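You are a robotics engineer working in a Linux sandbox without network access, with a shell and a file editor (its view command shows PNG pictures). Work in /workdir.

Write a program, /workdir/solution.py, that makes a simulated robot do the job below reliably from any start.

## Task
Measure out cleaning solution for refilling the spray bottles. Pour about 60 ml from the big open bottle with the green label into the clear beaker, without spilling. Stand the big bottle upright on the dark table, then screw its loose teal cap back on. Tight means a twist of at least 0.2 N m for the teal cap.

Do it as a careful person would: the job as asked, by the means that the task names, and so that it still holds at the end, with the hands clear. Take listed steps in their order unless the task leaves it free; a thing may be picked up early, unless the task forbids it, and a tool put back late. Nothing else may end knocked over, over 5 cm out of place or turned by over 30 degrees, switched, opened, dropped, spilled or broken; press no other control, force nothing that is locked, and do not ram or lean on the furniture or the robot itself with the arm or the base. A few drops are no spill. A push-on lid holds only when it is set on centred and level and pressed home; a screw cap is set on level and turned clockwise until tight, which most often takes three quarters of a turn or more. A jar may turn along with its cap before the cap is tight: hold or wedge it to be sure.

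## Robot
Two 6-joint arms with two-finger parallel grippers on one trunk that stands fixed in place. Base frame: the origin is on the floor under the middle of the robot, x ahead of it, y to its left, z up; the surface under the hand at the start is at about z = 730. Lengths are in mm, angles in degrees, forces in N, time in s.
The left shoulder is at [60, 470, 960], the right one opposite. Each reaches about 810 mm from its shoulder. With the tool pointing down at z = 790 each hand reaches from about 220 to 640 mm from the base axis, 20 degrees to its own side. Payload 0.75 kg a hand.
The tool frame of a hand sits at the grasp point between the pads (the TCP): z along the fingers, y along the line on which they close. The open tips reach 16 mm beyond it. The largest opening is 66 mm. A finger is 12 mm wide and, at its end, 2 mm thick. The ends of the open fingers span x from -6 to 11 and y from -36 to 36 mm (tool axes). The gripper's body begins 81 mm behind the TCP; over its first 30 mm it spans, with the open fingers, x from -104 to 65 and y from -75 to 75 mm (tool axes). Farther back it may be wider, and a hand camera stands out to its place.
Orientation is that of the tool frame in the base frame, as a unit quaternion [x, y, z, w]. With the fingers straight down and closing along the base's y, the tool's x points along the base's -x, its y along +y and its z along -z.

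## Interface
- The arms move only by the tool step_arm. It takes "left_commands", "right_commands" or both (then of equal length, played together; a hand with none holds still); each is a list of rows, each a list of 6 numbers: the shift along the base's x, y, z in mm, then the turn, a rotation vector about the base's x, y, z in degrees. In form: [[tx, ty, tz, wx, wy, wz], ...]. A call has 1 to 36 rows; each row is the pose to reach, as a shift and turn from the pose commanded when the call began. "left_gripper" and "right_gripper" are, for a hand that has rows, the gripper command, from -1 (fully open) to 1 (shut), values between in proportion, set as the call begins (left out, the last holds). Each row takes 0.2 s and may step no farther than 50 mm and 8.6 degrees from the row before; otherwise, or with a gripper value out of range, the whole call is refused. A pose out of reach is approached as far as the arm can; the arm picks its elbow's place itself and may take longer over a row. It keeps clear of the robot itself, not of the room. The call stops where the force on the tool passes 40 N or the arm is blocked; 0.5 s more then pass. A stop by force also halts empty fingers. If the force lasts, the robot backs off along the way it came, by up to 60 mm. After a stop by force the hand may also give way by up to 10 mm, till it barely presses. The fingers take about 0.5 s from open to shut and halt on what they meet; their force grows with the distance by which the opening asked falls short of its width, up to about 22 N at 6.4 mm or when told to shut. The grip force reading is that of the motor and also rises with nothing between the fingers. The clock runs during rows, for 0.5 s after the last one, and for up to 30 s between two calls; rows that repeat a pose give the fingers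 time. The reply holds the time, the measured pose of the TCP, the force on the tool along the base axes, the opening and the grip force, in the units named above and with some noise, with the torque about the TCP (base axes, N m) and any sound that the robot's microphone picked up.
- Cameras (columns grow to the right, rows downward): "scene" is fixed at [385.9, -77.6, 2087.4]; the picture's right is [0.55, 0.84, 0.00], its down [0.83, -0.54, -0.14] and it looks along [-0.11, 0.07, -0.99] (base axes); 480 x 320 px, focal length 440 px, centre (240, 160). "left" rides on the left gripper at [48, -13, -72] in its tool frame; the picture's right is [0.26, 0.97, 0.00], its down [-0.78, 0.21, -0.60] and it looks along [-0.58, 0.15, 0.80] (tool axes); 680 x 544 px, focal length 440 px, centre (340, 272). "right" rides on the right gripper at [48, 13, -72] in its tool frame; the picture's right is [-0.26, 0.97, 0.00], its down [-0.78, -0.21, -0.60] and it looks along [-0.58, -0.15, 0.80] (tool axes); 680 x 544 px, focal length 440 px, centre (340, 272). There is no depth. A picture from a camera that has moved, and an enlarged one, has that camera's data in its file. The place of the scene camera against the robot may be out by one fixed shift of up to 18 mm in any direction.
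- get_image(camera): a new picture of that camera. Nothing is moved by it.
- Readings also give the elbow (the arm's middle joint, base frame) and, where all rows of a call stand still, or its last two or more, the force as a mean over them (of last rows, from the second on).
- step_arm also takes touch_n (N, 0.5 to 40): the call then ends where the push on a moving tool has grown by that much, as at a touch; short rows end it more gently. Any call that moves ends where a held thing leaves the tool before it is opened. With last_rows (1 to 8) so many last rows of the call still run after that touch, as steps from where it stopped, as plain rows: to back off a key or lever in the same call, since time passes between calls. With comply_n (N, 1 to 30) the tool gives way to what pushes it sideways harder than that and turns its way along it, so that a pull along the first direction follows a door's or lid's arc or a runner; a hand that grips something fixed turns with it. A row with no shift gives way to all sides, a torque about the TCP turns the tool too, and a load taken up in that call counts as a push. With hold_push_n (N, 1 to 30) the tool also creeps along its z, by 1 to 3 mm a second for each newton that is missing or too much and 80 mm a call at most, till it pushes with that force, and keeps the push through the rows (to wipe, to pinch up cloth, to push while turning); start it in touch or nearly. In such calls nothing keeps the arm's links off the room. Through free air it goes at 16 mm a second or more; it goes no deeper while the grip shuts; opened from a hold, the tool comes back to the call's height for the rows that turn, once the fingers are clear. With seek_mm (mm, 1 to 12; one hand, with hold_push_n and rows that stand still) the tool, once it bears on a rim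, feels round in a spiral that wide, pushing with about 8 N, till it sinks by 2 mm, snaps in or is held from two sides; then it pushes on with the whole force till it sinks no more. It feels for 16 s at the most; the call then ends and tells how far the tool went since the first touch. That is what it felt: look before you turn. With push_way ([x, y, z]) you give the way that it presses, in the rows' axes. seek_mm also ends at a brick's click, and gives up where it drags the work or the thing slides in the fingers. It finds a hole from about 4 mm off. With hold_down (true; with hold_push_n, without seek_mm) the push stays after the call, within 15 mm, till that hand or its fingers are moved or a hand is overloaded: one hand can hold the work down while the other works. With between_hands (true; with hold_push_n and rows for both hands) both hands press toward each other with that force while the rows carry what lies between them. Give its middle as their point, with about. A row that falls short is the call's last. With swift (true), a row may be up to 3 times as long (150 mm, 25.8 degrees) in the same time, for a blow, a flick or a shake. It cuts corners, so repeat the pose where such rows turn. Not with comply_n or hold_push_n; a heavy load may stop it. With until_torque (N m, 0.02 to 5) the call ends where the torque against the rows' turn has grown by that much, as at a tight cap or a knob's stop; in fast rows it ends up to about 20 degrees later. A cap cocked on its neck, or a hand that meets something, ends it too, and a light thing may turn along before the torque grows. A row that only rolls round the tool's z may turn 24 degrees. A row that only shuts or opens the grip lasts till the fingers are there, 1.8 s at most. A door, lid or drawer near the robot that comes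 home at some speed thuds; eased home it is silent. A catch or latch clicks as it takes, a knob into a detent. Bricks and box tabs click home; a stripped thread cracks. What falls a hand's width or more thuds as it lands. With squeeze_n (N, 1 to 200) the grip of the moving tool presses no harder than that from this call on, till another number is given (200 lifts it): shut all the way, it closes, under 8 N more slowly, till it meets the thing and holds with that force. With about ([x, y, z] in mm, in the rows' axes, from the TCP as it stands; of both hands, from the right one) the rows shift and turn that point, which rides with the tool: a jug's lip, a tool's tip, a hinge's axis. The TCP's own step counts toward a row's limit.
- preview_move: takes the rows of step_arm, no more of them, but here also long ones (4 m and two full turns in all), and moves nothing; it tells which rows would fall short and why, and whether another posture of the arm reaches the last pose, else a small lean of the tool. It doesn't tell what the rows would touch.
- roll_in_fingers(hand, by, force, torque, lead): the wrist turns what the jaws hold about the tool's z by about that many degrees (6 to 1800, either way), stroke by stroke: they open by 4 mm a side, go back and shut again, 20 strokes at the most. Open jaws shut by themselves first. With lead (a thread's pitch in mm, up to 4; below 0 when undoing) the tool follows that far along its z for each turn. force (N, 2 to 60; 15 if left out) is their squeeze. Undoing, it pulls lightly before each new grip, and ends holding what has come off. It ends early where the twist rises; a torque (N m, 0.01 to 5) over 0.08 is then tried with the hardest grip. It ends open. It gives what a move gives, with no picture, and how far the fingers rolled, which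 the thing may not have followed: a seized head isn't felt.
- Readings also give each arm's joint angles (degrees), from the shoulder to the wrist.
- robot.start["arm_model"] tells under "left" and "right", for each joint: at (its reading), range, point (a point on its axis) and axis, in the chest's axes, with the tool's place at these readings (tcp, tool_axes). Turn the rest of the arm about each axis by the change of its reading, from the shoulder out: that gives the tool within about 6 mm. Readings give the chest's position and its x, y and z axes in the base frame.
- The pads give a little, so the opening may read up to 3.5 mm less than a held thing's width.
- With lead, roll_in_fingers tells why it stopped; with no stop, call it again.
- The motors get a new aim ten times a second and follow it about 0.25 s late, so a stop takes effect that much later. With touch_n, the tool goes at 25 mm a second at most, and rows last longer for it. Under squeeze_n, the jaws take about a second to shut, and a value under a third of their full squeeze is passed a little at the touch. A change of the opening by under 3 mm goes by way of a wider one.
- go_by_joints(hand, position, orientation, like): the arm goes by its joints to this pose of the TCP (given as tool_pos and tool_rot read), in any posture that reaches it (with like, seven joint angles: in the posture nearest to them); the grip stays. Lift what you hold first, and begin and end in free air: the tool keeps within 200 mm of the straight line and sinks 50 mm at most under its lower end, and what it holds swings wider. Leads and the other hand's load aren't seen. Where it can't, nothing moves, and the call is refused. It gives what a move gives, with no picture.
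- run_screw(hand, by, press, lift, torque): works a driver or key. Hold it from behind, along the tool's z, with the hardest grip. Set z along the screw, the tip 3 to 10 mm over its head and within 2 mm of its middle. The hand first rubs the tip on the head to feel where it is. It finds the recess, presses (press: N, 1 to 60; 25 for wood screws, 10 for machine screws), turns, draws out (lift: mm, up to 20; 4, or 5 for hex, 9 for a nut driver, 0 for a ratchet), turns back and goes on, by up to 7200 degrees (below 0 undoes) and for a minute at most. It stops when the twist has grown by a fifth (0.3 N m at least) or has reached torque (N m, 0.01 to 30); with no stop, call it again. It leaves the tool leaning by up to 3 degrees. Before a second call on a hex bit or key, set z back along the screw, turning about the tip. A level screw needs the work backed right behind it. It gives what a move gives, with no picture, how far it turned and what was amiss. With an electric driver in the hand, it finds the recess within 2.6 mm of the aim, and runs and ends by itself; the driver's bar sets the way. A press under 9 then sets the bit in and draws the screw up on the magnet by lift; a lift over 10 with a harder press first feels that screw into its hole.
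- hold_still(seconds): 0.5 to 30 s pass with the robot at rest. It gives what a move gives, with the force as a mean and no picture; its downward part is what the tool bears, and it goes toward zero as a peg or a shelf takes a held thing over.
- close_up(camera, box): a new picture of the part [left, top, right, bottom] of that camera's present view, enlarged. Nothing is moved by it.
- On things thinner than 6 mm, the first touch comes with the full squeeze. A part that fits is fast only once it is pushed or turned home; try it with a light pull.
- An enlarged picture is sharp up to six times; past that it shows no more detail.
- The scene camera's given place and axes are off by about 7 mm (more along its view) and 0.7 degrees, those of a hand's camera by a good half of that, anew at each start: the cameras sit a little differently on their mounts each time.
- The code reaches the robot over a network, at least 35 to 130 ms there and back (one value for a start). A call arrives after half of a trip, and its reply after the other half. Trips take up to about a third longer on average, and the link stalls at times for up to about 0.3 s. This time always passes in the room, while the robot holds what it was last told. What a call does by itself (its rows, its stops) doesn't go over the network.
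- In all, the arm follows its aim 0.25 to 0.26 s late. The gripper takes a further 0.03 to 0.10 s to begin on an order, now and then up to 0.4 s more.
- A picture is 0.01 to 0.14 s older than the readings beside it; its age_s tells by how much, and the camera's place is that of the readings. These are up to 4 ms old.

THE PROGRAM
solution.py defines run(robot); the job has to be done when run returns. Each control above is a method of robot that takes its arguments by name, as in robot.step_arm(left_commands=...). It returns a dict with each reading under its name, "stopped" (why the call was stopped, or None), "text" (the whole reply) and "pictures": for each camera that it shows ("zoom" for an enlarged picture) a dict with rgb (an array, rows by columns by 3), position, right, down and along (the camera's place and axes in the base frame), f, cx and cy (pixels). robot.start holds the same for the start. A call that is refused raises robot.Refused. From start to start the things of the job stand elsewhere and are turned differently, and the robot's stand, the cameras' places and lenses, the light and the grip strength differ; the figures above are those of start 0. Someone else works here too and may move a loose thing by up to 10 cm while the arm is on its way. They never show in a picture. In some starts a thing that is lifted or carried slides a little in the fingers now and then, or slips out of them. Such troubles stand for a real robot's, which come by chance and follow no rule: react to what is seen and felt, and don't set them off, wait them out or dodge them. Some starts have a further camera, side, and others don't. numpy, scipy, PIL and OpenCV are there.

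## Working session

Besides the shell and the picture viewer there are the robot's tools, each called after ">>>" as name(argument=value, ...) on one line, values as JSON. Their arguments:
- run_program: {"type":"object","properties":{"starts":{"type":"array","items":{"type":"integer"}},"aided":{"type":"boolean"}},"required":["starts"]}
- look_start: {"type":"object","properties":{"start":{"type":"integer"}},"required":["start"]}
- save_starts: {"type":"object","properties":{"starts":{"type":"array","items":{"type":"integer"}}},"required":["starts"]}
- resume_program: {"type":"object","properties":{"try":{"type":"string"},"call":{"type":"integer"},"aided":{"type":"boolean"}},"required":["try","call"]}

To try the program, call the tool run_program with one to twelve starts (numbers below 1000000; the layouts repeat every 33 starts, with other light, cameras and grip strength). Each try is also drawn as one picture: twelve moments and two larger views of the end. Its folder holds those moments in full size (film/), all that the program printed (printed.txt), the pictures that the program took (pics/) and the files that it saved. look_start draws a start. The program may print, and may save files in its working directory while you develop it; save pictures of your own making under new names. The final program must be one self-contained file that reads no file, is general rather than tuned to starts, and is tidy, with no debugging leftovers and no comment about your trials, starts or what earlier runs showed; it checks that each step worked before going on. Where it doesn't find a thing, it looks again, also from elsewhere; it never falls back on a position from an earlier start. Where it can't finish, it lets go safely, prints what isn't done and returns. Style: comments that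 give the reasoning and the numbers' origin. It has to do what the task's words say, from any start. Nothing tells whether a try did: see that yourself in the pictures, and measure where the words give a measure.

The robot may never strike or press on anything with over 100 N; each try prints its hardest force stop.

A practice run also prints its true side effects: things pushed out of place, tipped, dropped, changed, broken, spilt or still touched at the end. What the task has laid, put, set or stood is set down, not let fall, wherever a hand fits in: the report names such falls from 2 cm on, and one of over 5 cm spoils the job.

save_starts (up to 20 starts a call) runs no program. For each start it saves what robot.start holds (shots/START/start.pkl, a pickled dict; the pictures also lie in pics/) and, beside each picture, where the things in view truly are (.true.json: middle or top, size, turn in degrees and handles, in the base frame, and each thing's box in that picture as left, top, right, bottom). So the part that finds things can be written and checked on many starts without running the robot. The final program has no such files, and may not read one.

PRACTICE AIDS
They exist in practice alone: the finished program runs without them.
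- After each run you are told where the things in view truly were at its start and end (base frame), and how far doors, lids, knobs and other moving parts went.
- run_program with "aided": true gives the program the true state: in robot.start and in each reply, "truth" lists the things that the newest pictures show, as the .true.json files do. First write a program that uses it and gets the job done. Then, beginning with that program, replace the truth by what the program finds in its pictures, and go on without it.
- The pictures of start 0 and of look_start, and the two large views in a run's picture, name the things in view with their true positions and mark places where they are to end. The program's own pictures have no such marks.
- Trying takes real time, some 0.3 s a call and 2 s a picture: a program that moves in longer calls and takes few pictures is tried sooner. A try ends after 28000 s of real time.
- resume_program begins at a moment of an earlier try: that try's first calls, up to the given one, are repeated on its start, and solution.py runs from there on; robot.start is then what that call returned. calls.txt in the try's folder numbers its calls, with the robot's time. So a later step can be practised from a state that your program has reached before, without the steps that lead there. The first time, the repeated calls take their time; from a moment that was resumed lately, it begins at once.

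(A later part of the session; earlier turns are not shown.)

```bash
cd /workdir && cat src/10_geometry.py src/15_things.py src/20_arm.py
```

```text
import time
from contextlib import suppress
from copy import copy
from functools import cached_property
from itertools import product

import cv2
import numpy as np
from scipy.optimize import least_squares
from scipy.spatial.distance import cdist
from scipy.spatial.transform import Rotation

TABLE_Z = 730.0            # given in the task
UP = np.array([0.0, 0.0, 1.0])
HANDS = ("left", "right")


class Failure(Exception):
    """A step could not be done."""


class Stopped(Failure):
    """An arm was stopped on its way."""


# ---------------------------------------------------------------- geometry

def turn(vector):
    """Rotation matrix of a rotation vector in degrees."""
    return cv2.Rodrigues(np.radians(np.asarray(vector, float)))[0]


def turn_vector(matrix):
    return np.degrees(Rotation.from_matrix(matrix).as_rotvec())


def unit(vector):
    vector = np.asarray(vector, float)
    return vector / (np.linalg.norm(vector, axis=-1, keepdims=True) + 1e-12)


def heading(yaw):
    """Level unit vector, yaw degrees to the left of straight ahead."""
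    return np.array([np.cos(np.radians(yaw)), np.sin(np.radians(yaw)), 0.0])


def bearing(vector):
    return float(np.degrees(np.arctan2(vector[1], vector[0])))


def tool_axes(yaw, pitch):
    """Fingers towards yaw and pitch degrees below level, closing along a level line, the
    camera on the lower (or, pointing down, the rear) side."""
    z = heading(yaw) * np.cos(np.radians(pitch)) - UP * np.sin(np.radians(pitch))
    y = heading(yaw + 90)
    return np.column_stack([np.cross(y, z), y, z])


def above(place, height):
    """The point that high over the table at a place."""
    return np.array([place[0], place[1], TABLE_Z + height])


class View:
    """A picture with its pinhole camera; the rows of axes are right, down and along."""

    def __init__(self, picture, position=None, axes=None):
        self.picture = picture
        self.rgb = picture["rgb"]
        self.f = picture["f"]
        # The given centre counts from the picture's corner, arrays from a pixel's middle.
        self.centre = np.array([picture["cx"], picture["cy"]]) - 0.5
        if position is None:
            position = picture["position"]
            u, _, v = np.linalg.svd([picture["right"], picture["down"], picture["along"]])
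            axes = u @ v
        self.position, self.axes = np.array(position, float), axes
        self.hidden = np.zeros(self.rgb.shape[:2], bool)       # by the camera's own fingers

    def project(self, points):
        local = (np.asarray(points, float) - self.position) @ self.axes.T
        return self.centre + self.f * local[..., :2] / np.maximum(local[..., 2:], 1e-3)

    def rays(self, pixels):
        flat = (np.asarray(pixels, float) - self.centre) / self.f
        return np.concatenate([flat, np.ones_like(flat[..., :1])], -1) @ self.axes

    def on_plane(self, pixels, z):
        rays = self.rays(pixels)
        return self.position + rays * (z - self.position[2]) / rays[..., 2:]

    def inside(self, pixels, margin=0):
        size = np.array(self.rgb.shape[1::-1])
        return ((pixels >= margin) & (pixels <= size - 1 - margin)).all(-1)

    @cached_property
    def steep(self):
        """Where the view looks down by over 25 degrees; flatter rays show the table too foreshortened."""
        rays = self.rays(np.mgrid[:self.rgb.shape[0], :self.rgb.shape[1]][::-1].transpose(1, 2, 0))
        return unit(rays)[..., 2] < -np.sin(np.radians(25))

    def shows(self, pixels, margin=0):
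        return self.inside(pixels, margin) & (sample(self.hidden.view(np.uint8), pixels) == 0)

    def box(self, point, radius):
        """The box for a close-up of a ball round the point, within the picture and at most six times."""
        size = np.array(self.rgb.shape[1::-1])
        half = self.f * radius / max((point - self.position) @ self.axes[2], 1.0)
        half = size * np.clip(half / size[1], 1 / 12, 1 / 2)
        middle = np.clip(self.project(point), half, size - half)
        return np.concatenate([middle - half, middle + half])


def sample(image, pixels):
    """The image's values at fractional pixels, in the shape of the pixels' array."""
    flat = np.asarray(pixels, np.float32).reshape(-1, 2)
    count = len(flat)
    grid = np.resize(flat, (count // 1024 + 1, 1024, 2))     # remap wants sides under 32767
    values = cv2.remap(image, grid, None, cv2.INTER_LINEAR, borderMode=cv2.BORDER_REPLICATE)
    return values.reshape(-1, *image.shape[2:])[:count].reshape(pixels.shape[:-1] + image.shape[2:])


def blur(image, sigma):
    return cv2.GaussianBlur(image, (0, 0), sigma)


# ---------------------------------------------------------------- the things of the job

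PLATE_X, PLATE_TOP = 185.0, 860.0          # the front edge of the plate that carries the arms (measured)


class Shape:
    """A round thing, as convex parts whose outlines show. A part lists (radius, height) from the
    thing's foot up, as measured in close-ups; a single pair is a ring."""

    def __init__(self, name, *parts):
        self.name, self.parts = name, [np.array(part, float) for part in parts]
        self.radius, self.height = np.vstack(self.parts).max(0)

    def mesh(self, count=12):
        """Points on the surface, in rings at most 25 mm apart."""
        profile = np.vstack(self.parts)
        profile = profile[profile[:, 1].argsort()]
        heights = np.linspace(0, self.height, int(self.height / 25) + 2)
        return rings(zip(np.interp(heights, profile[:, 1], profile[:, 0]), heights), count)

    def outline(self, view, foot, axes):
        """Points in space, evenly spread along each part's outline in this view, and their normals there."""
        points, normals, spacing = [], [], self.radius / 13
        for part in self.parts:
            mesh = foot + rings(part, 90) @ axes.T
            hull = cv2.convexHull(view.project(mesh).astype(np.float32), returnPoints=False).ravel()
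            corners = mesh[np.append(hull, hull[0])]
            lengths = np.append(0, np.linalg.norm(np.diff(corners, axis=0), axis=1).cumsum())
            here, next_ = (np.column_stack([np.interp(np.arange(0, lengths[-1] - 0.2, spacing) + ahead, lengths, row)
                                            for row in corners.T]) for ahead in (0, 0.2))
            points.append(here)
            normals.append(unit(view.project(next_) - view.project(here)) @ [[0, -1], [1, 0]])
        return np.vstack(points), np.vstack(normals)


def rings(profile, count):
    angles = np.linspace(0, 2 * np.pi, count, endpoint=False)
    return np.vstack([np.column_stack([r * np.cos(angles), r * np.sin(angles), 0 * angles + z]) for r, z in profile])


NECK = Shape("bottle's neck", [(11.9, 142.4), (11.2, 152.2), (10.7, 155.5)])
BOTTLE = Shape("bottle", [(30, 0), (32, 3), (32, 116), (31, 122), (29, 127), (25, 132), (20, 136), (15, 138)],
               *NECK.parts)
HEAD = Shape("bottle's head", [(32, 112)] + list(BOTTLE.parts[0][2:]), *NECK.parts, NECK.parts[0][-1:])
BEAKER = Shape("beaker", [(33.5, 1), (35, 95)], [(33.5, 1)], [(35, 95)])
CAP = Shape("cap", [(12.8, 0), (13, 13.4), (10.1, 24), (9.3, 25.2)])


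# ---------------------------------------------------------------- the arms

JOINTS = [0, 1, 3, 4, 5, 6]      # the third of the seven readings is no joint on this arm
# The wrist is singular when straight, so rows can't lead from one of these postures to the other.
OVERHAND = np.array([45.0, 20, 0, 70, 0, 90, 0])       # wrist bent down
SIDEWAYS = np.array([45.0, 30, 0, 120, 0, -45, 0])     # wrist bent up
# Command minus reading (degrees) of a joint that has just moved up or down: friction and sag,
# measured on this type of arm. They are only first values, each move corrects them.
LAG_UP = np.array([0.16, -0.2, 0, 0.0, 0.1, 0.1, 0.1])
LAG_DOWN = np.array([-0.13, -2.4, 0, -0.75, -0.1, -0.2, -0.1])
ROW_MM, ROW_DEG, MAX_ROWS = 48.0, 8.3, 36              # just under step_arm's limits
STRETCHED = 12.0                                       # the elbow's reading when the arm is straight
WRIST_BEHIND = 200.0                                   # from the arm model
WRIST_RADIUS, LINK_RADIUS = 32.0, 45.0                 # measured in pictures


def block(*spans):
    """Points that fill a box, at most 25 mm apart."""
    return np.stack(np.meshgrid(*[np.linspace(a, b, int(abs(b - a) / 25) + 2) for a, b in spans]), -1).reshape(-1, 3)


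# The open hand in the tool frame, from the given spans and pictures of it: the fingers' ends, their
# roots, their rail, the stalk on one side of that and the camera on the other.
FINGER_ENDS = np.vstack([block((-6, 11), (33 * side, 38 * side), (-8, 16)) for side in (-1, 1)])
HAND = np.vstack([FINGER_ENDS] + [block((-33, 25), (38 * side, 60 * side), (-65, -42)) for side in (-1, 1)]
                 + [block((-40, 35), (-75, 75), (-111, -81)), block((-104, -60), (-28, 28), (-111, -81)),
                    block((25, 75), (-35, 35), (-105, -58))])


class Arm:
    """One arm: its kinematics, the errors of its readings, and moves that make up for friction.
    Poses are (position, axes) and are true ones, unless said otherwise."""

    def __init__(self, body, hand):
        self.body, self.hand = body, hand
        start = body.robot.start
        model = start["arm_model"][hand]
        chest, chest_axes = np.array(start["chest position"]), np.array(start["chest axes"])
        self.model_at = np.array(model["at"])
        self.limits = np.array(model["range"])
        self.points = chest + np.array(model["point"]) @ chest_axes
        self.joint_axes = unit(np.array(model["axis"]) @ chest_axes)
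        self.model_tcp = chest + np.array(model["tcp"]) @ chest_axes
        self.model_axes = Rotation.from_matrix((np.array(model["tool_axes"]) @ chest_axes).T).as_matrix()
        self.shoulder = self.points[1]
        self.offsets = np.zeros(7)                     # true angle minus reading
        self.base_shift = np.zeros(3)                  # true place of the arm minus the model's
        position, axes = self.read_pose()
        camera = View(start["pictures"][hand])
        self.camera_place = (camera.position - position) @ axes      # in the tool frame
        self.camera_axes = self.given_camera_axes = camera.axes @ axes
        self.lag_up, self.lag_down = LAG_UP.copy(), LAG_DOWN.copy()
        self.command = self.angles()
        self.roll_sign = np.sign(self.joint_axes[6] @ self.model_axes[:, 2])
        self.grasp = None                              # while the fingers are shut on something

    def forward(self, angles):
        """Pose and Jacobian (per degree) of the arm model at these angles."""
        axes, shift = np.eye(3), np.zeros(3)
        spins, pivots = np.zeros((7, 3)), np.zeros((7, 3))
        for j in JOINTS:
            spins[j], pivots[j] = axes @ self.joint_axes[j], axes @ self.points[j] + shift
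            axes = axes @ turn(self.joint_axes[j] * (angles[j] - self.model_at[j]))
            shift = pivots[j] - axes @ self.points[j]
        position = axes @ self.model_tcp + shift
        jacobian = np.vstack([np.radians(np.cross(spins, position - pivots)).T, spins.T])
        return position, axes @ self.model_axes, jacobian

    def inverse(self, position, axes, like):
        """Angles at which the arm model has this pose, by damped Newton steps, or None."""
        angles = np.array(like, float)
        weights = np.array([1, 1, 1, 3, 3, 3.0])       # a degree counts as 3 mm
        for _ in range(40):
            now, now_axes, jacobian = self.forward(angles)
            error = np.concatenate([position - now, turn_vector(axes @ now_axes.T)]) * weights
            if np.linalg.norm(error) < 0.02:
                return angles
            jacobian = jacobian * weights[:, None]
            step = jacobian.T @ np.linalg.solve(jacobian @ jacobian.T + 0.01 * np.eye(6), error)
            angles += step * min(1.0, 20 / np.abs(step).max())
        return None

    def solve(self, position, axes, like):
        """Readings at which the tool truly has this pose, in the posture of like, or None."""
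        angles = self.inverse(position - self.base_shift, axes, like + self.offsets)
        if angles is None:
            return None
        angles = angles - self.offsets
        angles[6] = (angles[6] + 180) % 360 - 180
        within = (self.limits[:, 0] <= angles) & (angles <= self.limits[:, 1])
        return angles if within[JOINTS].all() and angles[3] > STRETCHED and angles[5] * like[5] > 0 else None

    def ease(self, angles, loaded):
        """How far the arm is from trouble, on the scale of millimetres of room: from its limits, from
        the wrist's singular point, and from a straight elbow. With that, the shoulder's friction is read
        as 40 N and stops a lift in free air: under 68 degrees if the bottle is held out sideways."""
        spare = np.minimum(angles - self.limits[:, 0], self.limits[:, 1] - angles)[JOINTS].min()
        return min(4 * spare, 2 * (abs(angles[5]) - 8), angles[3] - (63 if loaded and angles[5] < 0 else 52))

    def solid(self, angles):
        """The arm as balls: their middles and radii."""
        position, axes = self.pose(angles)
        elbow = self.points[3]
        for j in (1, 0):
            spin = turn(self.joint_axes[j] * (angles[j] - self.model_at[j]))
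            elbow = self.points[j] + spin @ (elbow - self.points[j])
        wrist = position - WRIST_BEHIND * axes[:, 2]
        links = np.vstack([np.linspace(position - 140 * axes[:, 2], wrist, 3),
                           np.linspace(wrist, elbow, 10), np.linspace(elbow, self.shoulder, 8)])
        radii = np.repeat([0, WRIST_RADIUS, LINK_RADIUS], [len(HAND), 5, len(links) - 5])
        return np.vstack([position + HAND @ axes.T, links]), radii

    @property
    def other(self):
        return next(arm for arm in self.body.arms.values() if arm is not self)

    def read(self, name):
        return self.body.readings[self.hand + "_" + name]

    def read_pose(self):
        return np.array(self.read("tool_pos")), Rotation.from_quat(self.read("tool_rot")).as_matrix()

    def angles(self, picture=None):
        """The joints' readings, refined by the tool's pose, which is read more finely; a picture of
        this hand states its camera's axes more finely still."""
        coarse = np.array(self.read("joint angles"))
        position, axes, jacobian = self.forward(coarse)
        read_position, read_axes = self.read_pose()
        rounding = [2.0] * 3 + [4.0] * 3               # variances, as multiples of the joints'
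        if picture is not None:
            read_axes, rounding = View(picture).axes.T @ self.given_camera_axes, [2.0] * 3 + [0.1] * 3
        error = np.concatenate([read_position - position, turn_vector(read_axes @ axes.T)])
        return coarse + jacobian.T @ np.linalg.solve(jacobian @ jacobian.T + np.diag(rounding), error)

    def pose(self, angles=None):
        position, axes, _ = self.forward((self.angles() if angles is None else angles) + self.offsets)
        return position + self.base_shift, axes

    def view(self, picture, angles=None):
        """A picture of this hand's camera, with the camera's true place."""
        position, axes = self.pose(self.angles(picture) if angles is None else angles)
        return View(picture, position + axes @ self.camera_place, self.camera_axes @ axes.T)

    def look(self, point=None, radius=None):
        """A new view; given a point, a close-up of the ball of this radius round it."""
        if point is None:
            picture = self.call("get_image", camera=self.hand)["pictures"][self.hand]
        else:
            whole = self.view(self.body.robot.start["pictures"][self.hand], self.angles())
            picture = self.body.close_up(self.hand, whole.box(point, radius))
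        view = self.view(picture)
        view.hidden = finger_mask(self, picture, self.read("width"))
        return view

    def call(self, control, **arguments):
        return self.body.call(control, **arguments)

    def send(self, commands, hold=1, grip=None, **options):
        """Play commanded joint angles as rows, in as many calls as it takes."""
        commands = list(commands) + [commands[-1]] * hold
        poses = [self.forward(angles)[:2] for angles in [self.command] + commands]
        rows = []
        for (before, before_axes), (after, after_axes), first, last in zip(
                poses, poses[1:], [self.command] + commands, commands):
            parts = int(max(np.linalg.norm(after - before) / ROW_MM, np.abs(last - first).max() / ROW_DEG,
                            np.linalg.norm(turn_vector(after_axes @ before_axes.T)) / ROW_DEG)) + 1
            rows += [first + (last - first) * (k + 1) / parts for k in range(parts)]
        if grip is not None:
            options[self.hand + "_gripper"] = grip
        while rows:
            origin, origin_axes, _ = self.forward(self.command)
            poses = [self.forward(angles)[:2] for angles in rows[:MAX_ROWS]]
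            options[self.hand + "_commands"] = [
                np.concatenate([position - origin, turn_vector(axes @ origin_axes.T)]).tolist()
                for position, axes in poses]
            reply = self.call("step_arm", **options)
            self.command, rows = rows[:MAX_ROWS][-1], rows[MAX_ROWS:]
            self.check_stop(reply)

    def check_stop(self, reply):
        if reply["stopped"] or "out of reach" in reply["text"]:
            self.command = self.angles()               # a stop sets it to the measured pose
            note("STOP", self.hand, len(self.body.robot.log) - 1, self.angles(), reply["stopped"])
            raise Stopped("the %s arm was stopped: %s" % (self.hand, reply["stopped"] or "out of reach"))

    @property
    def sag(self):
        """The lead at which a joint's spring just bears its load."""
        return (self.lag_up + self.lag_down) / 2

    def jump(self, position, axes, posture):
        """Go to a pose by the joints, through free air, where only their friction can stop the arm.
        That happens by chance, and so does a refusal to find a way; so it is asked again."""
        angles = self.solve(position, axes, posture)
        if angles is None:
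            raise Failure("the %s arm can't reach %s" % (self.hand, np.round(position)))
        command = np.clip(angles + self.sag, *self.limits.T)
        aim, aim_axes, _ = self.forward(command)
        for tries_left in range(4, -1, -1):
            try:
                reply = self.call("go_by_joints", hand=self.hand, position=aim.tolist(), like=command.tolist(),
                                  orientation=Rotation.from_matrix(aim_axes).as_quat().tolist())
                self.command = command
                return self.check_stop(reply)
            except Failure as failure:
                note("jump", failure)
                if not tries_left:
                    raise

    def follow(self, poses, free=True):
        """Go through the poses, one a row. Each joint's command leads by its lag for the way in which
        it is to move. In free air, a joint that ends short or beyond shows how that lag has changed."""
        angles = begin = self.angles()
        lead, way, commands = self.sag, np.zeros(7), []
        for position, axes in poses:
            target = self.solve(position, axes, angles)
            if target is None or np.abs(target - angles).max() > 90:
                raise Failure("the %s arm can't reach %s" % (self.hand, np.round(position)))
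            moves = (np.abs(target - angles) > 0.02) & (np.abs(target - begin) > 0.08)
            way = np.where(moves, np.sign(target - angles), way)
            lead = np.where(moves, np.where(way > 0, self.lag_up, self.lag_down), lead)
            # A stretched arm lifts by half a degree a row at most: speed adds to the shoulder's friction.
            parts = 1 + max(int(2 * (angles[1] - target[1])), 0) * (angles[3] < 95)
            commands += list(np.linspace(angles, target, parts + 1)[1:] + lead)
            angles = target
        self.send(commands)
        if free:
            # Moves under a degree end at random, as the joints stick and slip by some tenths.
            error = 0.7 * np.clip(angles - self.angles(), -1.5, 1.5) * (np.abs(angles - begin) > 1)
            self.lag_up += error * np.where(way > 0, 1, 0.5)       # half is put down to the sag
            self.lag_down = np.minimum(self.lag_down + error * np.where(way < 0, 1, 0.5), self.lag_up)

    def move(self, position, axes=None, step=20.0):
        """Go in a straight line, step mm a row. Friction may keep the arm under its aim or stop it there:
        it then goes on. A stop above the aim means that it has met something."""
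        axes = self.pose()[1] if axes is None else axes
        for _ in range(4):
            try:
                self.follow(line(self.pose(), (position, axes), step, 6))
            except Stopped:
                if self.pose()[0][2] > position[2]:
                    raise
            else:
                if self.pose()[0][2] > position[2] - 9:
                    return
            step = min(step, 6)
        raise Failure("the %s arm doesn't get up to %s" % (self.hand, np.round(position)))

    def shift(self, by, step=20.0):
        self.move(self.pose()[0] + by, step=step)

    def centre(self, position):
        """Bring the tool's axis within a millimetre of a position, if the joints let it. Their
        smallest slip is about 0.3 degrees, which is that little only at the wrist's short lever."""
        for _ in range(4):
            now, axes, jacobian = self.forward(self.angles() + self.offsets)
            error = (position - self.base_shift - now) @ axes[:, :2]
            if np.linalg.norm(error) < 1:
                break
            levers = axes[:, :2].T @ jacobian[:3, 4:6]
            change = np.clip(np.linalg.solve(levers, error), -1.5, 1.5)
            needed = np.abs(change) * np.linalg.norm(levers, axis=0) > 0.6
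            command = self.angles() + self.sag
            command[4:6] += needed * (change + 0.15 * np.sign(change))
            self.send([command])

    def press(self, place, axes, firmness):
        """Go down at a place till the tool stays firmness mm over its aim (each is worth about 1 N).
        False if it gets 15 mm under the place first."""
        aim = self.pose()[0]
        for _ in range(40):
            now = self.pose()[0]
            if now[2] - aim[2] > firmness or now[2] < place[2] - 15:
                break
            aim = np.append(aim[:2] + 0.5 * (place[:2] - now[:2]), aim[2] - 3)
            self.follow([(aim, axes)], free=False)
        return now[2] - aim[2] > firmness

    def roll(self, degrees, step=8.0, hold=0):
        """Turn about the tool's z with the last joint alone."""
        change = np.zeros(7)
        change[6] = degrees * self.roll_sign
        count = int(abs(degrees) / step) + 1
        self.send([self.command + change * (k + 1) / count for k in range(count)], hold=hold)

    def rolled(self):
        """The last joint's reading, counted about the tool's z."""
        return self.angles()[6] * self.roll_sign

    def relax(self):
        """Take the strain off the joints: under strain they creep, and spring when the grip opens."""
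        self.send([self.angles() + self.sag])

    def set_grip(self, command):
        self.send([self.command], hold=3, grip=command)
        return self.read("width")


def line(first, last, step, step_deg):
    """Poses along a straight line, without the first."""
    shift, spin = last[0] - first[0], turn_vector(last[1] @ first[1].T)
    count = int(max(np.linalg.norm(shift) / step, np.linalg.norm(spin) / step_deg)) + 1
    return [(first[0] + shift * k / count, turn(spin * k / count) @ first[1]) for k in range(1, count + 1)]


class Body:
    """The robot with its latest readings, its arms and its scene camera."""

    def __init__(self, robot):
        self.robot = robot
        self.readings = dict(robot.start)
        self.arms = {hand: Arm(self, hand) for hand in HANDS}
        self.scene = View(robot.start["pictures"]["scene"])

    def call(self, control, **arguments):
        try:
            reply = getattr(self.robot, control)(**arguments)
        except self.robot.Refused as refusal:
            raise Failure("%s was refused: %s" % (control, refusal))
        self.readings.update(reply)
        return reply

    def scene_view(self, picture):
        return View(picture, self.scene.position, self.scene.axes)

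    def look(self, point, radius):
        """The scene camera's close-up of the ball of this radius round a point."""
        return self.scene_view(self.close_up("scene", self.scene.box(point, radius)))

    def close_up(self, camera, box):
        return self.call("close_up", camera=camera, box=[int(round(side)) for side in box])["pictures"]["zoom"]
```

```bash
cd /workdir && cat src/30_calibration.py src/40_survey.py src/50_finding.py
```

```text
# ---------------------------------------------------------------- edges

def log_colours(view, sigma=0.8):
    """Logarithms make contrast independent of light and exposure; 8 damps the grain in the dark."""
    return blur(np.log(view.rgb.astype(np.float32) + 8), sigma)


def line_points(view, first, last, count):
    """Pixels along a straight edge in space, and their normals."""
    pixels = view.project(first + (last - first) * np.linspace(0.1, 0.9, count)[:, None])
    along = unit(pixels[-1] - pixels[0])
    return pixels, np.tile([-along[1], along[0]], (count, 1))


def steps_across(image, pixels, normals, reach, spacing=0.5):
    """The offsets, and at each the image's step over 2 px along the normals."""
    offsets = np.arange(-reach, reach + 0.01, spacing)
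    places = pixels[:, None] + offsets[:, None] * normals[:, None]
    return offsets, sample(image, places + normals[:, None]) - sample(image, places - normals[:, None])


# ---------------------------------------------------------------- the fingers in their own camera

TIP_Z = 16.0               # given: the tips reach this far beyond the TCP
TIP_X = 3.1                # their middle lies this far to the camera's side of it (measured)


def finger_edges(width):
    """The straight edges that outline the fingers in the hand's camera (tool frame), as
    triangulated from pictures at three openings: the tip, the inner side and the back."""
    edges = []
    for side in (-1, 1):
        tip = np.array([TIP_X, side * width / 2, TIP_Z])
        edges += [(tip + [4.9, 0, 0], tip - [4.9, 0, 0]),
                  (tip - [4.9, 0, 0], tip + [-19.5, side * 4.1, -40]),
                  (tip + [4.9, side * 2.6, 0], tip + [11.9, side * 18.1, -35])]
    return edges


def finger_mask(arm, picture, width, margin=7):
    """Where the fingers hide the picture."""
    view = View(picture, arm.camera_place, arm.camera_axes)
    mask = np.zeros(view.rgb.shape[:2], np.uint8)
    edges = finger_edges(width)
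    for tip, inner, back in (edges[:3], edges[3:]):
        corners = [view.project(np.array(edge)) for edge in (inner, back)]
        outline = [pixel for first, last in corners for pixel in (first, first + 10 * (last - first))]
        cv2.fillConvexPoly(mask, cv2.convexHull(np.int32(outline + [view.project(tip[0])])), 1)
    return cv2.distanceTransform(1 - mask, cv2.DIST_L2, 3) < margin * view.f / 440


def find_finger_edges(arm, pictures, width):
    """Pixels on each finger edge. The fingers stay put while the background changes, so their
    edges add up over the pictures."""
    image = blur(np.mean([np.log(p["rgb"].astype(np.float32).mean(2) + 8) for p in pictures], 0), 1.0)
    edges = finger_edges(width)

    def outline(place):
        view = View(pictures[0], place, arm.camera_axes)
        pixels, normals = map(np.concatenate, zip(*[line_points(view, *edge, 12) for edge in edges]))
        middles = view.project([[0, -width / 2 - 8, -5], [0, width / 2 + 8, -5]]).repeat(36, 0)
        return pixels, normals * np.sign(((pixels - middles) * normals).sum(1))[:, None], view.inside(pixels, 4)

    place = arm.camera_place
    for reach, spacing in ((12, 1.5), (1.5, 0.5)):     # the mount is off by about 4 mm
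        smooth = blur(image, 1.5 * spacing)
        shifts = np.mgrid[(slice(-reach, reach + 0.01, spacing),) * 3].reshape(3, -1).T
        pixels, normals, seen = outline(place)
        # Over so few millimetres the pixels move in proportion.
        motion = np.stack([outline(place + axis)[0] - outline(place - axis)[0] for axis in np.eye(3)]) / 2
        places = (pixels + np.einsum("sa,apc->spc", shifts, motion))[:, seen]
        steps = sample(smooth, places + 2 * normals[seen]) - sample(smooth, places - 2 * normals[seen])
        place = place + shifts[np.clip(steps, 0, 0.4).sum(1).argmax()]
    pixels, normals, seen = outline(place)
    offsets, steps = steps_across(image, pixels, normals, 4, 0.2)
    found = pixels + offsets[steps.argmax(1)][:, None] * normals
    good = seen & (steps.max(1) > 0.05)
    return [(edge, found[k * 12:k * 12 + 12][good[k * 12:k * 12 + 12]]) for k, edge in enumerate(edges)]


# ---------------------------------------------------------------- the table seen from above

PLAN_CORNER = np.array([130.0, -700.0])    # the plan covers what the arms can reach of the table
PLAN_MM = 1.5                              # a pixel's size; its rows run along x, its columns along y
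PLAN_SHAPE = (560, 940)


def plan_pixels(points):
    return (np.asarray(points, float)[..., 1::-1] - PLAN_CORNER[::-1]) / PLAN_MM


def plan_points(pixels, z=TABLE_Z):
    flat = PLAN_CORNER + np.asarray(pixels, float)[..., ::-1] * PLAN_MM
    return np.concatenate([flat, np.full_like(flat[..., :1], z)], -1)


def to_plan(view, image, z=TABLE_Z):
    """The image laid on the level plane at height z, and where the view shows that plane."""
    camera = np.array([[view.f, 0, view.centre[0]], [0, view.f, view.centre[1]], [0, 0, 1]])
    origin = np.append(PLAN_CORNER, z) - view.position
    mapping = camera @ view.axes @ np.column_stack([[0, PLAN_MM, 0], [PLAN_MM, 0, 0], origin])
    flags = cv2.INTER_LINEAR | cv2.WARP_INVERSE_MAP
    plan = cv2.warpPerspective(image, mapping, PLAN_SHAPE[::-1], flags=flags, borderMode=cv2.BORDER_REPLICATE)
    usable = (view.steep & ~view.hidden).astype(np.float32)
    return plan, cv2.warpPerspective(usable, mapping, PLAN_SHAPE[::-1], flags=flags) > 0.99


def masked_blur(image, mask, sigma):
    mask = mask.astype(np.float32)
    return blur(image * mask, sigma) / (blur(mask, sigma) + 1e-6)


def marbling(view):
    """The table's pattern of 3 to 15 mm at even contrast, and where it shows. Contrast over 5 %
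    comes from things or glare, which differ from view to view."""
    grey, seen = to_plan(view, blur(view.rgb.astype(np.float32).sum(2), 0.6))
    grey = np.log(grey + 10)
    pattern = masked_blur(grey, seen, 1.0) - masked_blur(grey, seen, 4.0)
    contrast = np.sqrt(masked_blur(pattern ** 2, seen, 5.0))
    seen &= contrast < 0.05
    return (np.clip(pattern / (contrast + 0.002), -2.5, 2.5) * seen).astype(np.float32), seen


def match_marbling(view, table, reach_mm, half=16):
    """Pairs of a pixel in the view and the pixel of the table's plan that shows the same spot."""
    pattern, seen = marbling(view)
    reach = int(reach_mm / PLAN_MM)
    padded = np.pad(table, reach)
    pairs = []
    for row in range(half, PLAN_SHAPE[0] - half, half):
        for column in range(half, PLAN_SHAPE[1] - half, half):
            patch = np.s_[row - half:row + half + 1, column - half:column + half + 1]
            if seen[patch].mean() < 0.8 or np.count_nonzero(table[patch]) < 2 * half ** 2:
                continue
            window = padded[row - half:row + half + 2 * reach + 1, column - half:column + half + 2 * reach + 1]
            likeness = cv2.matchTemplate(window, pattern[patch], cv2.TM_CCORR) / (pattern[patch] ** 2).sum()
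            j, i = np.unravel_index(likeness.argmax(), likeness.shape)
            if likeness[j, i] > 0.35 and 0 < min(i, j) and max(i, j) < 2 * reach:
                fine = [(a - c) / (2 * (a - 2 * b + c) - 1e-9)        # the top of a parabola
                        for a, b, c in (likeness[j, i - 1:i + 2], likeness[j - 1:j + 2, i])]
                pairs.append([column, row, column + i - reach + fine[0], row + j - reach + fine[1]])
    pairs = np.array(pairs).reshape(-1, 4)
    if len(pairs) >= 12:
        _, agree = cv2.findHomography(pairs[:, :2], pairs[:, 2:], cv2.RANSAC, 1.5)
        if agree is not None and agree.sum() >= 12:
            pairs = pairs[agree.ravel() > 0]
            return view.project(plan_points(pairs[:, :2])), pairs[:, 2:]
    return np.zeros((0, 2)), np.zeros((0, 2))


def calibrate(body, tiles, shots):
    """Find the errors of the joints' readings and of the three cameras' places.

    The readings are off by up to 6 degrees, mostly as a fixed offset in each joint. The hands'
    cameras see the same marbling as the scene camera (tiles), so the offsets are those that make
    all views (shots: arm, readings, picture) agree; the fingers tie each camera to its tool."""
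    scene = body.scene
    patterns = [marbling(body.scene_view(tile)) for tile in tiles]
    table = (sum(p for p, _ in patterns) / np.maximum(sum(s.astype(int) for _, s in patterns), 1)).astype(np.float32)
    arms = list(body.arms.values())
    mounts = [(arm.camera_place, arm.camera_axes) for arm in arms]
    fingers = [find_finger_edges(arm, [s[2] for s in shots if s[0] is arm], arm.read("width")) for arm in arms]
    # The stated sizes of the errors (mm, degrees): scene camera; each arm's joints, camera and base.
    spread = np.array([15] * 3 + [0.7] * 3 + ([1.5, 1, 1, 3, 3, 3] + [4] * 3 + [0.4] * 3 + [1.5] * 3) * 2)

    def apply(errors):
        body.scene = View(scene.picture, scene.position + errors[:3], scene.axes @ turn(errors[3:6]))
        for arm, (place, axes), own in zip(arms, mounts, errors[6:].reshape(2, 15)):
            arm.offsets[JOINTS], arm.base_shift = own[:6], own[12:]
            arm.camera_place, arm.camera_axes = place + own[6:9], axes @ turn(own[9:12])

    def misfit(errors, matches):
        apply(errors)
        parts = [errors / spread]
        for (arm, angles, picture), (pixels, scene_pixels) in zip(shots, matches):
            # One picture's matches share its small unmodelled error, so many count for little more than few.
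            weight = min(1.0, 5 / np.sqrt(len(pixels) + 1))
            spots = body.scene.on_plane(scene_pixels, TABLE_Z)
            parts.append(weight * (arm.view(picture, angles).project(spots) - pixels).ravel())
        for arm, edges in zip(arms, fingers):
            view = View(body.robot.start["pictures"][arm.hand], arm.camera_place, arm.camera_axes)
            for edge, pixels in edges:
                ends, normals = line_points(view, *edge, 2)
                parts.append((pixels - ends[0]) @ normals[0])
        return np.concatenate(parts)

    errors = np.zeros(len(spread))
    for reach in (66, 12):         # at first 6 degrees and the scene camera's shift may add up
        fitted, matches = body.scene, []
        for arm, angles, picture in shots:
            view = arm.view(picture, angles)
            # The table's plan was drawn with the scene camera as given: shift the view into that frame.
            middle = fitted.on_plane(fitted.centre, TABLE_Z)
            view = View(picture, scene.on_plane(scene.centre, TABLE_Z) + (view.position - middle), view.axes)
            view.hidden = finger_mask(arm, picture, arm.read("width"))
            pixels, spots = match_marbling(view, table, reach)
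            matches.append((pixels, scene.project(plan_points(spots))))
        errors = least_squares(misfit, errors, args=(matches,), loss="soft_l1", x_scale=spread, max_nfev=30).x
        apply(errors)
    for arm in arms:
        misses = [np.median(np.linalg.norm(
            arm.view(picture, angles).project(body.scene.on_plane(spots, TABLE_Z)) - pixels, axis=1))
            for (own, angles, picture), (pixels, spots) in zip(shots, matches) if own is arm and len(pixels)]
        if np.count_nonzero(np.array(misses) < 2) < 3:       # a good fit leaves about half a pixel
            apply(np.zeros(len(spread)))
            raise Failure("the %s hand's views don't agree with the scene camera's" % arm.hand)
    return errors, matches, misfit(errors, matches)


# ---------------------------------------------------------------- looking over the table

# x, y, z, yaw and pitch of the left tool (the right one's are mirrored). Together they show every
# spot in reach from three sides or more, and move all joints. The tips stay 200 mm over the table.
LOOKOUTS = [(380, 380, 1000, 35, 100), (380, 330, 1080, -20, 95), (330, 300, 1050, -90, 105),
            (470, 250, 990, -80, 95), (380, 130, 1010, -10, 92), (420, 200, 1020, -150, 100),
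            (400, 120, 950, -40, 80), (330, 120, 950, -110, 115), (400, 420, 1000, 10, 80)]


def park(arm):
    """Fingers down in front of the shoulder, where the arm hides little and is in no one's way."""
    arm.jump(np.array([300, arm.shoulder[1], 1100]), tool_axes(0, 90), OVERHAND)


def scene_tiles(body):
    """The scene camera's whole view in nine close-ups, three times as sharp."""
    height, width = body.scene.rgb.shape[:2]
    return [body.close_up("scene", np.array([i, j, i + 1, j + 1]) * ([width / 3, height / 3] * 2))
            for i in range(3) for j in range(3)]


def tour(arm, lookouts):
    """Shots (arm, readings, picture) from the lookouts."""
    side, shots = np.sign(arm.shoulder[1]), []
    for x, y, z, yaw, pitch in lookouts:
        pose = np.array([x, side * y, z]), tool_axes(side * yaw, pitch)
        if arm.solve(*pose, OVERHAND) is not None:
            arm.jump(*pose, OVERHAND)
            arm.call("hold_still", seconds=0.5)
            picture = arm.look().picture
            shots.append((arm, arm.angles(picture), picture))
    park(arm)
    return shots


def shot_view(arm, angles, picture):
    view = arm.view(picture, angles)
    view.hidden = finger_mask(arm, picture, arm.read("width"))
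    return view
# ---------------------------------------------------------------- finding the things

PLAN_GRID = plan_points(np.mgrid[:PLAN_SHAPE[0], :PLAN_SHAPE[1]][::-1].transpose(1, 2, 0))
IN_REACH = (PLAN_GRID[..., 0] > PLATE_X) & (np.hypot(PLAN_GRID[..., 0], PLAN_GRID[..., 1]) < 790) & (abs(PLAN_GRID[..., 1]) < 530)


def teal(colours):
    """The cap has 1.5 to 4 times as much green as red, the table 0.85 times."""
    red, green, blue = np.moveaxis(colours, -1, 0)
    return (green > red + 0.2) & (blue > red + 0.1) & (blue < green + 0.1)


def greenness(colours):
    """0.1 on the table and on clear or white things, 0.4 on the solution, more on the label. A warm
    or cold cast leaves it alone."""
    return 2 * colours[..., 1] - colours[..., 0] - colours[..., 2]


class Survey:
    """What a set of views shows. Glare, shadows and what stands in front differ from view to view,
    so a thing is where all views, laid on the plane at its height, agree."""

    def __init__(self, views):
        self.views, self.colours, self.tables = [], [], []
        for view in views:
            colours = log_colours(view)
            plan, seen = to_plan(view, colours)
            # The table is brown, dark, and most of what is in reach.
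            brown = plan[seen & IN_REACH & (plan[..., 0] > plan[..., 2] + 0.2) & (plan[..., 1] < np.log(150))]
            if len(brown) > 2000:
                self.views.append(view)
                self.colours.append(colours)
                self.tables.append(np.median(brown, 0))

    def vote(self, masks, height):
        """For each spot at this height: in how many views the mask is set, and how many show it."""
        votes, count = np.zeros(PLAN_SHAPE, np.float32), np.zeros(PLAN_SHAPE, np.float32)
        for view, mask in zip(self.views, masks):
            plan, seen = to_plan(view, mask.astype(np.float32), TABLE_Z + height)
            votes += plan * seen
            count += seen
        return votes, count

    def share(self, masks, height):
        """The share of the views in which the mask is set; one view alone can't make it more than half."""
        votes, count = self.vote(masks, height)
        return votes / np.maximum(count, 2)

    def blob(self, masks, heights, radius, allowed):
        """The place that the masks fill out to this radius and not far beyond, with a score up to 1."""
        share = np.min([self.share(masks, height) for height in heights], 0)
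        full = (share > 0.7).astype(np.float32)
        beyond = (2.5 ** 2 * disc_mean(full, 2.5 * radius) - 1.7 ** 2 * disc_mean(full, 1.7 * radius)) / (2.5 ** 2 - 1.7 ** 2)
        return peak(disc_mean(share, radius) - 3 * beyond, allowed)

    def bottle(self, allowed):
        masks = [greenness(colours - table) > 0.17 for colours, table in zip(self.colours, self.tables)]
        return self.blob(masks, (15, 65), 29, allowed)

    def cap(self, allowed):
        return self.blob([teal(colours) for colours in self.colours], (4, 14), 11, allowed)

    def beaker(self, allowed):
        """Clear as it is, it shows as two rings: its rim and its foot."""
        score = 0
        for radius, height in BEAKER.parts[0]:
            field, count = np.zeros(PLAN_SHAPE, np.complex64), np.zeros(PLAN_SHAPE, np.float32)
            for view, colours in zip(self.views, self.colours):
                plan, seen = to_plan(view, colours.mean(2), TABLE_Z + height)
                slope = cv2.Sobel(plan, -1, 1, 0) + 1j * cv2.Sobel(plan, -1, 0, 1)
                # Squaring makes dark-to-light and light-to-dark edges alike; the marbling stays under 0.3.
                field += seen * slope ** 2 / (np.abs(slope) ** 2 + 0.3 ** 2)
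                count += seen
            field /= np.maximum(count, 2)
            rows, columns = np.mgrid[-28:29, -28:29]
            ring = np.exp(-(np.hypot(rows, columns) - radius / PLAN_MM) ** 2 / 2)
            ring = ring * np.exp(2j * np.arctan2(rows, columns)) / ring.sum()
            score = score + np.sqrt(np.maximum(
                cv2.filter2D(field.real, -1, ring.real) + cv2.filter2D(field.imag, -1, ring.imag), 0)) / 2
        return peak(score ** 2, allowed)

    def ground(self):
        """Plans of the table, of what lies or stands on it, and of what stands tall."""
        others, things = [], []
        for colours, table in zip(self.colours, self.tables):
            change = colours - table
            light = change.mean(2)
            others.append((light > 0.3) | (np.abs(change - light[..., None]).max(2) > 0.13))
            # Glare is light too, but has no sharp edges.
            sharp = np.hypot(cv2.Sobel(colours, -1, 1, 0), cv2.Sobel(colours, -1, 0, 1)).max(2) > 0.5
            things.append(cv2.morphologyEx((others[-1] & widen(sharp, 4)).view(np.uint8), cv2.MORPH_CLOSE, disc(5)))
        votes, count = self.vote(others, 0)
        bare = ((votes < 0.4 * count) & (count >= 2) & (PLAN_GRID[..., 0] > PLATE_X)).view(np.uint8)
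        _, labels, sizes, _ = cv2.connectedComponentsWithStats(cv2.morphologyEx(bare, cv2.MORPH_OPEN, disc(10)))
        table = np.zeros(PLAN_SHAPE, np.uint8)
        if len(sizes) > 1:
            largest = (labels == 1 + sizes[1:, cv2.CC_STAT_AREA].argmax()).view(np.uint8)
            cv2.fillConvexPoly(table, cv2.convexHull(cv2.findNonZero(largest)), 1)
        table = ~widen(table == 0, 5)
        # A clear bottle shows little of its wall, but its foot and, straight over that, its head.
        feet, heads = (disc_mean(self.share(things, height), 6) > 0.68 for height in (2, 88))
        tall = widen(heads & widen(feet & table, 3), 8)
        return table, tall | (disc_mean(votes / np.maximum(count, 2), 6) > 0.6), tall


def disc(radius):
    return cv2.getStructuringElement(cv2.MORPH_ELLIPSE, (2 * int(radius) + 1,) * 2)


def widen(mask, pixels):
    return cv2.dilate(mask.view(np.uint8), disc(pixels)) > 0


def disc_mean(plan, radius):
    kernel = disc(radius / PLAN_MM).astype(np.float32)
    return cv2.filter2D(plan, -1, kernel / kernel.sum())


def peak(score, allowed):
    score = np.where(allowed, score, -1)
    row, column = np.unravel_index(score.argmax(), score.shape)
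    return plan_points([column, row]), float(score[row, column])


def near(place, radius):
    return np.linalg.norm(PLAN_GRID[..., :2] - place[:2], axis=-1) < radius
```

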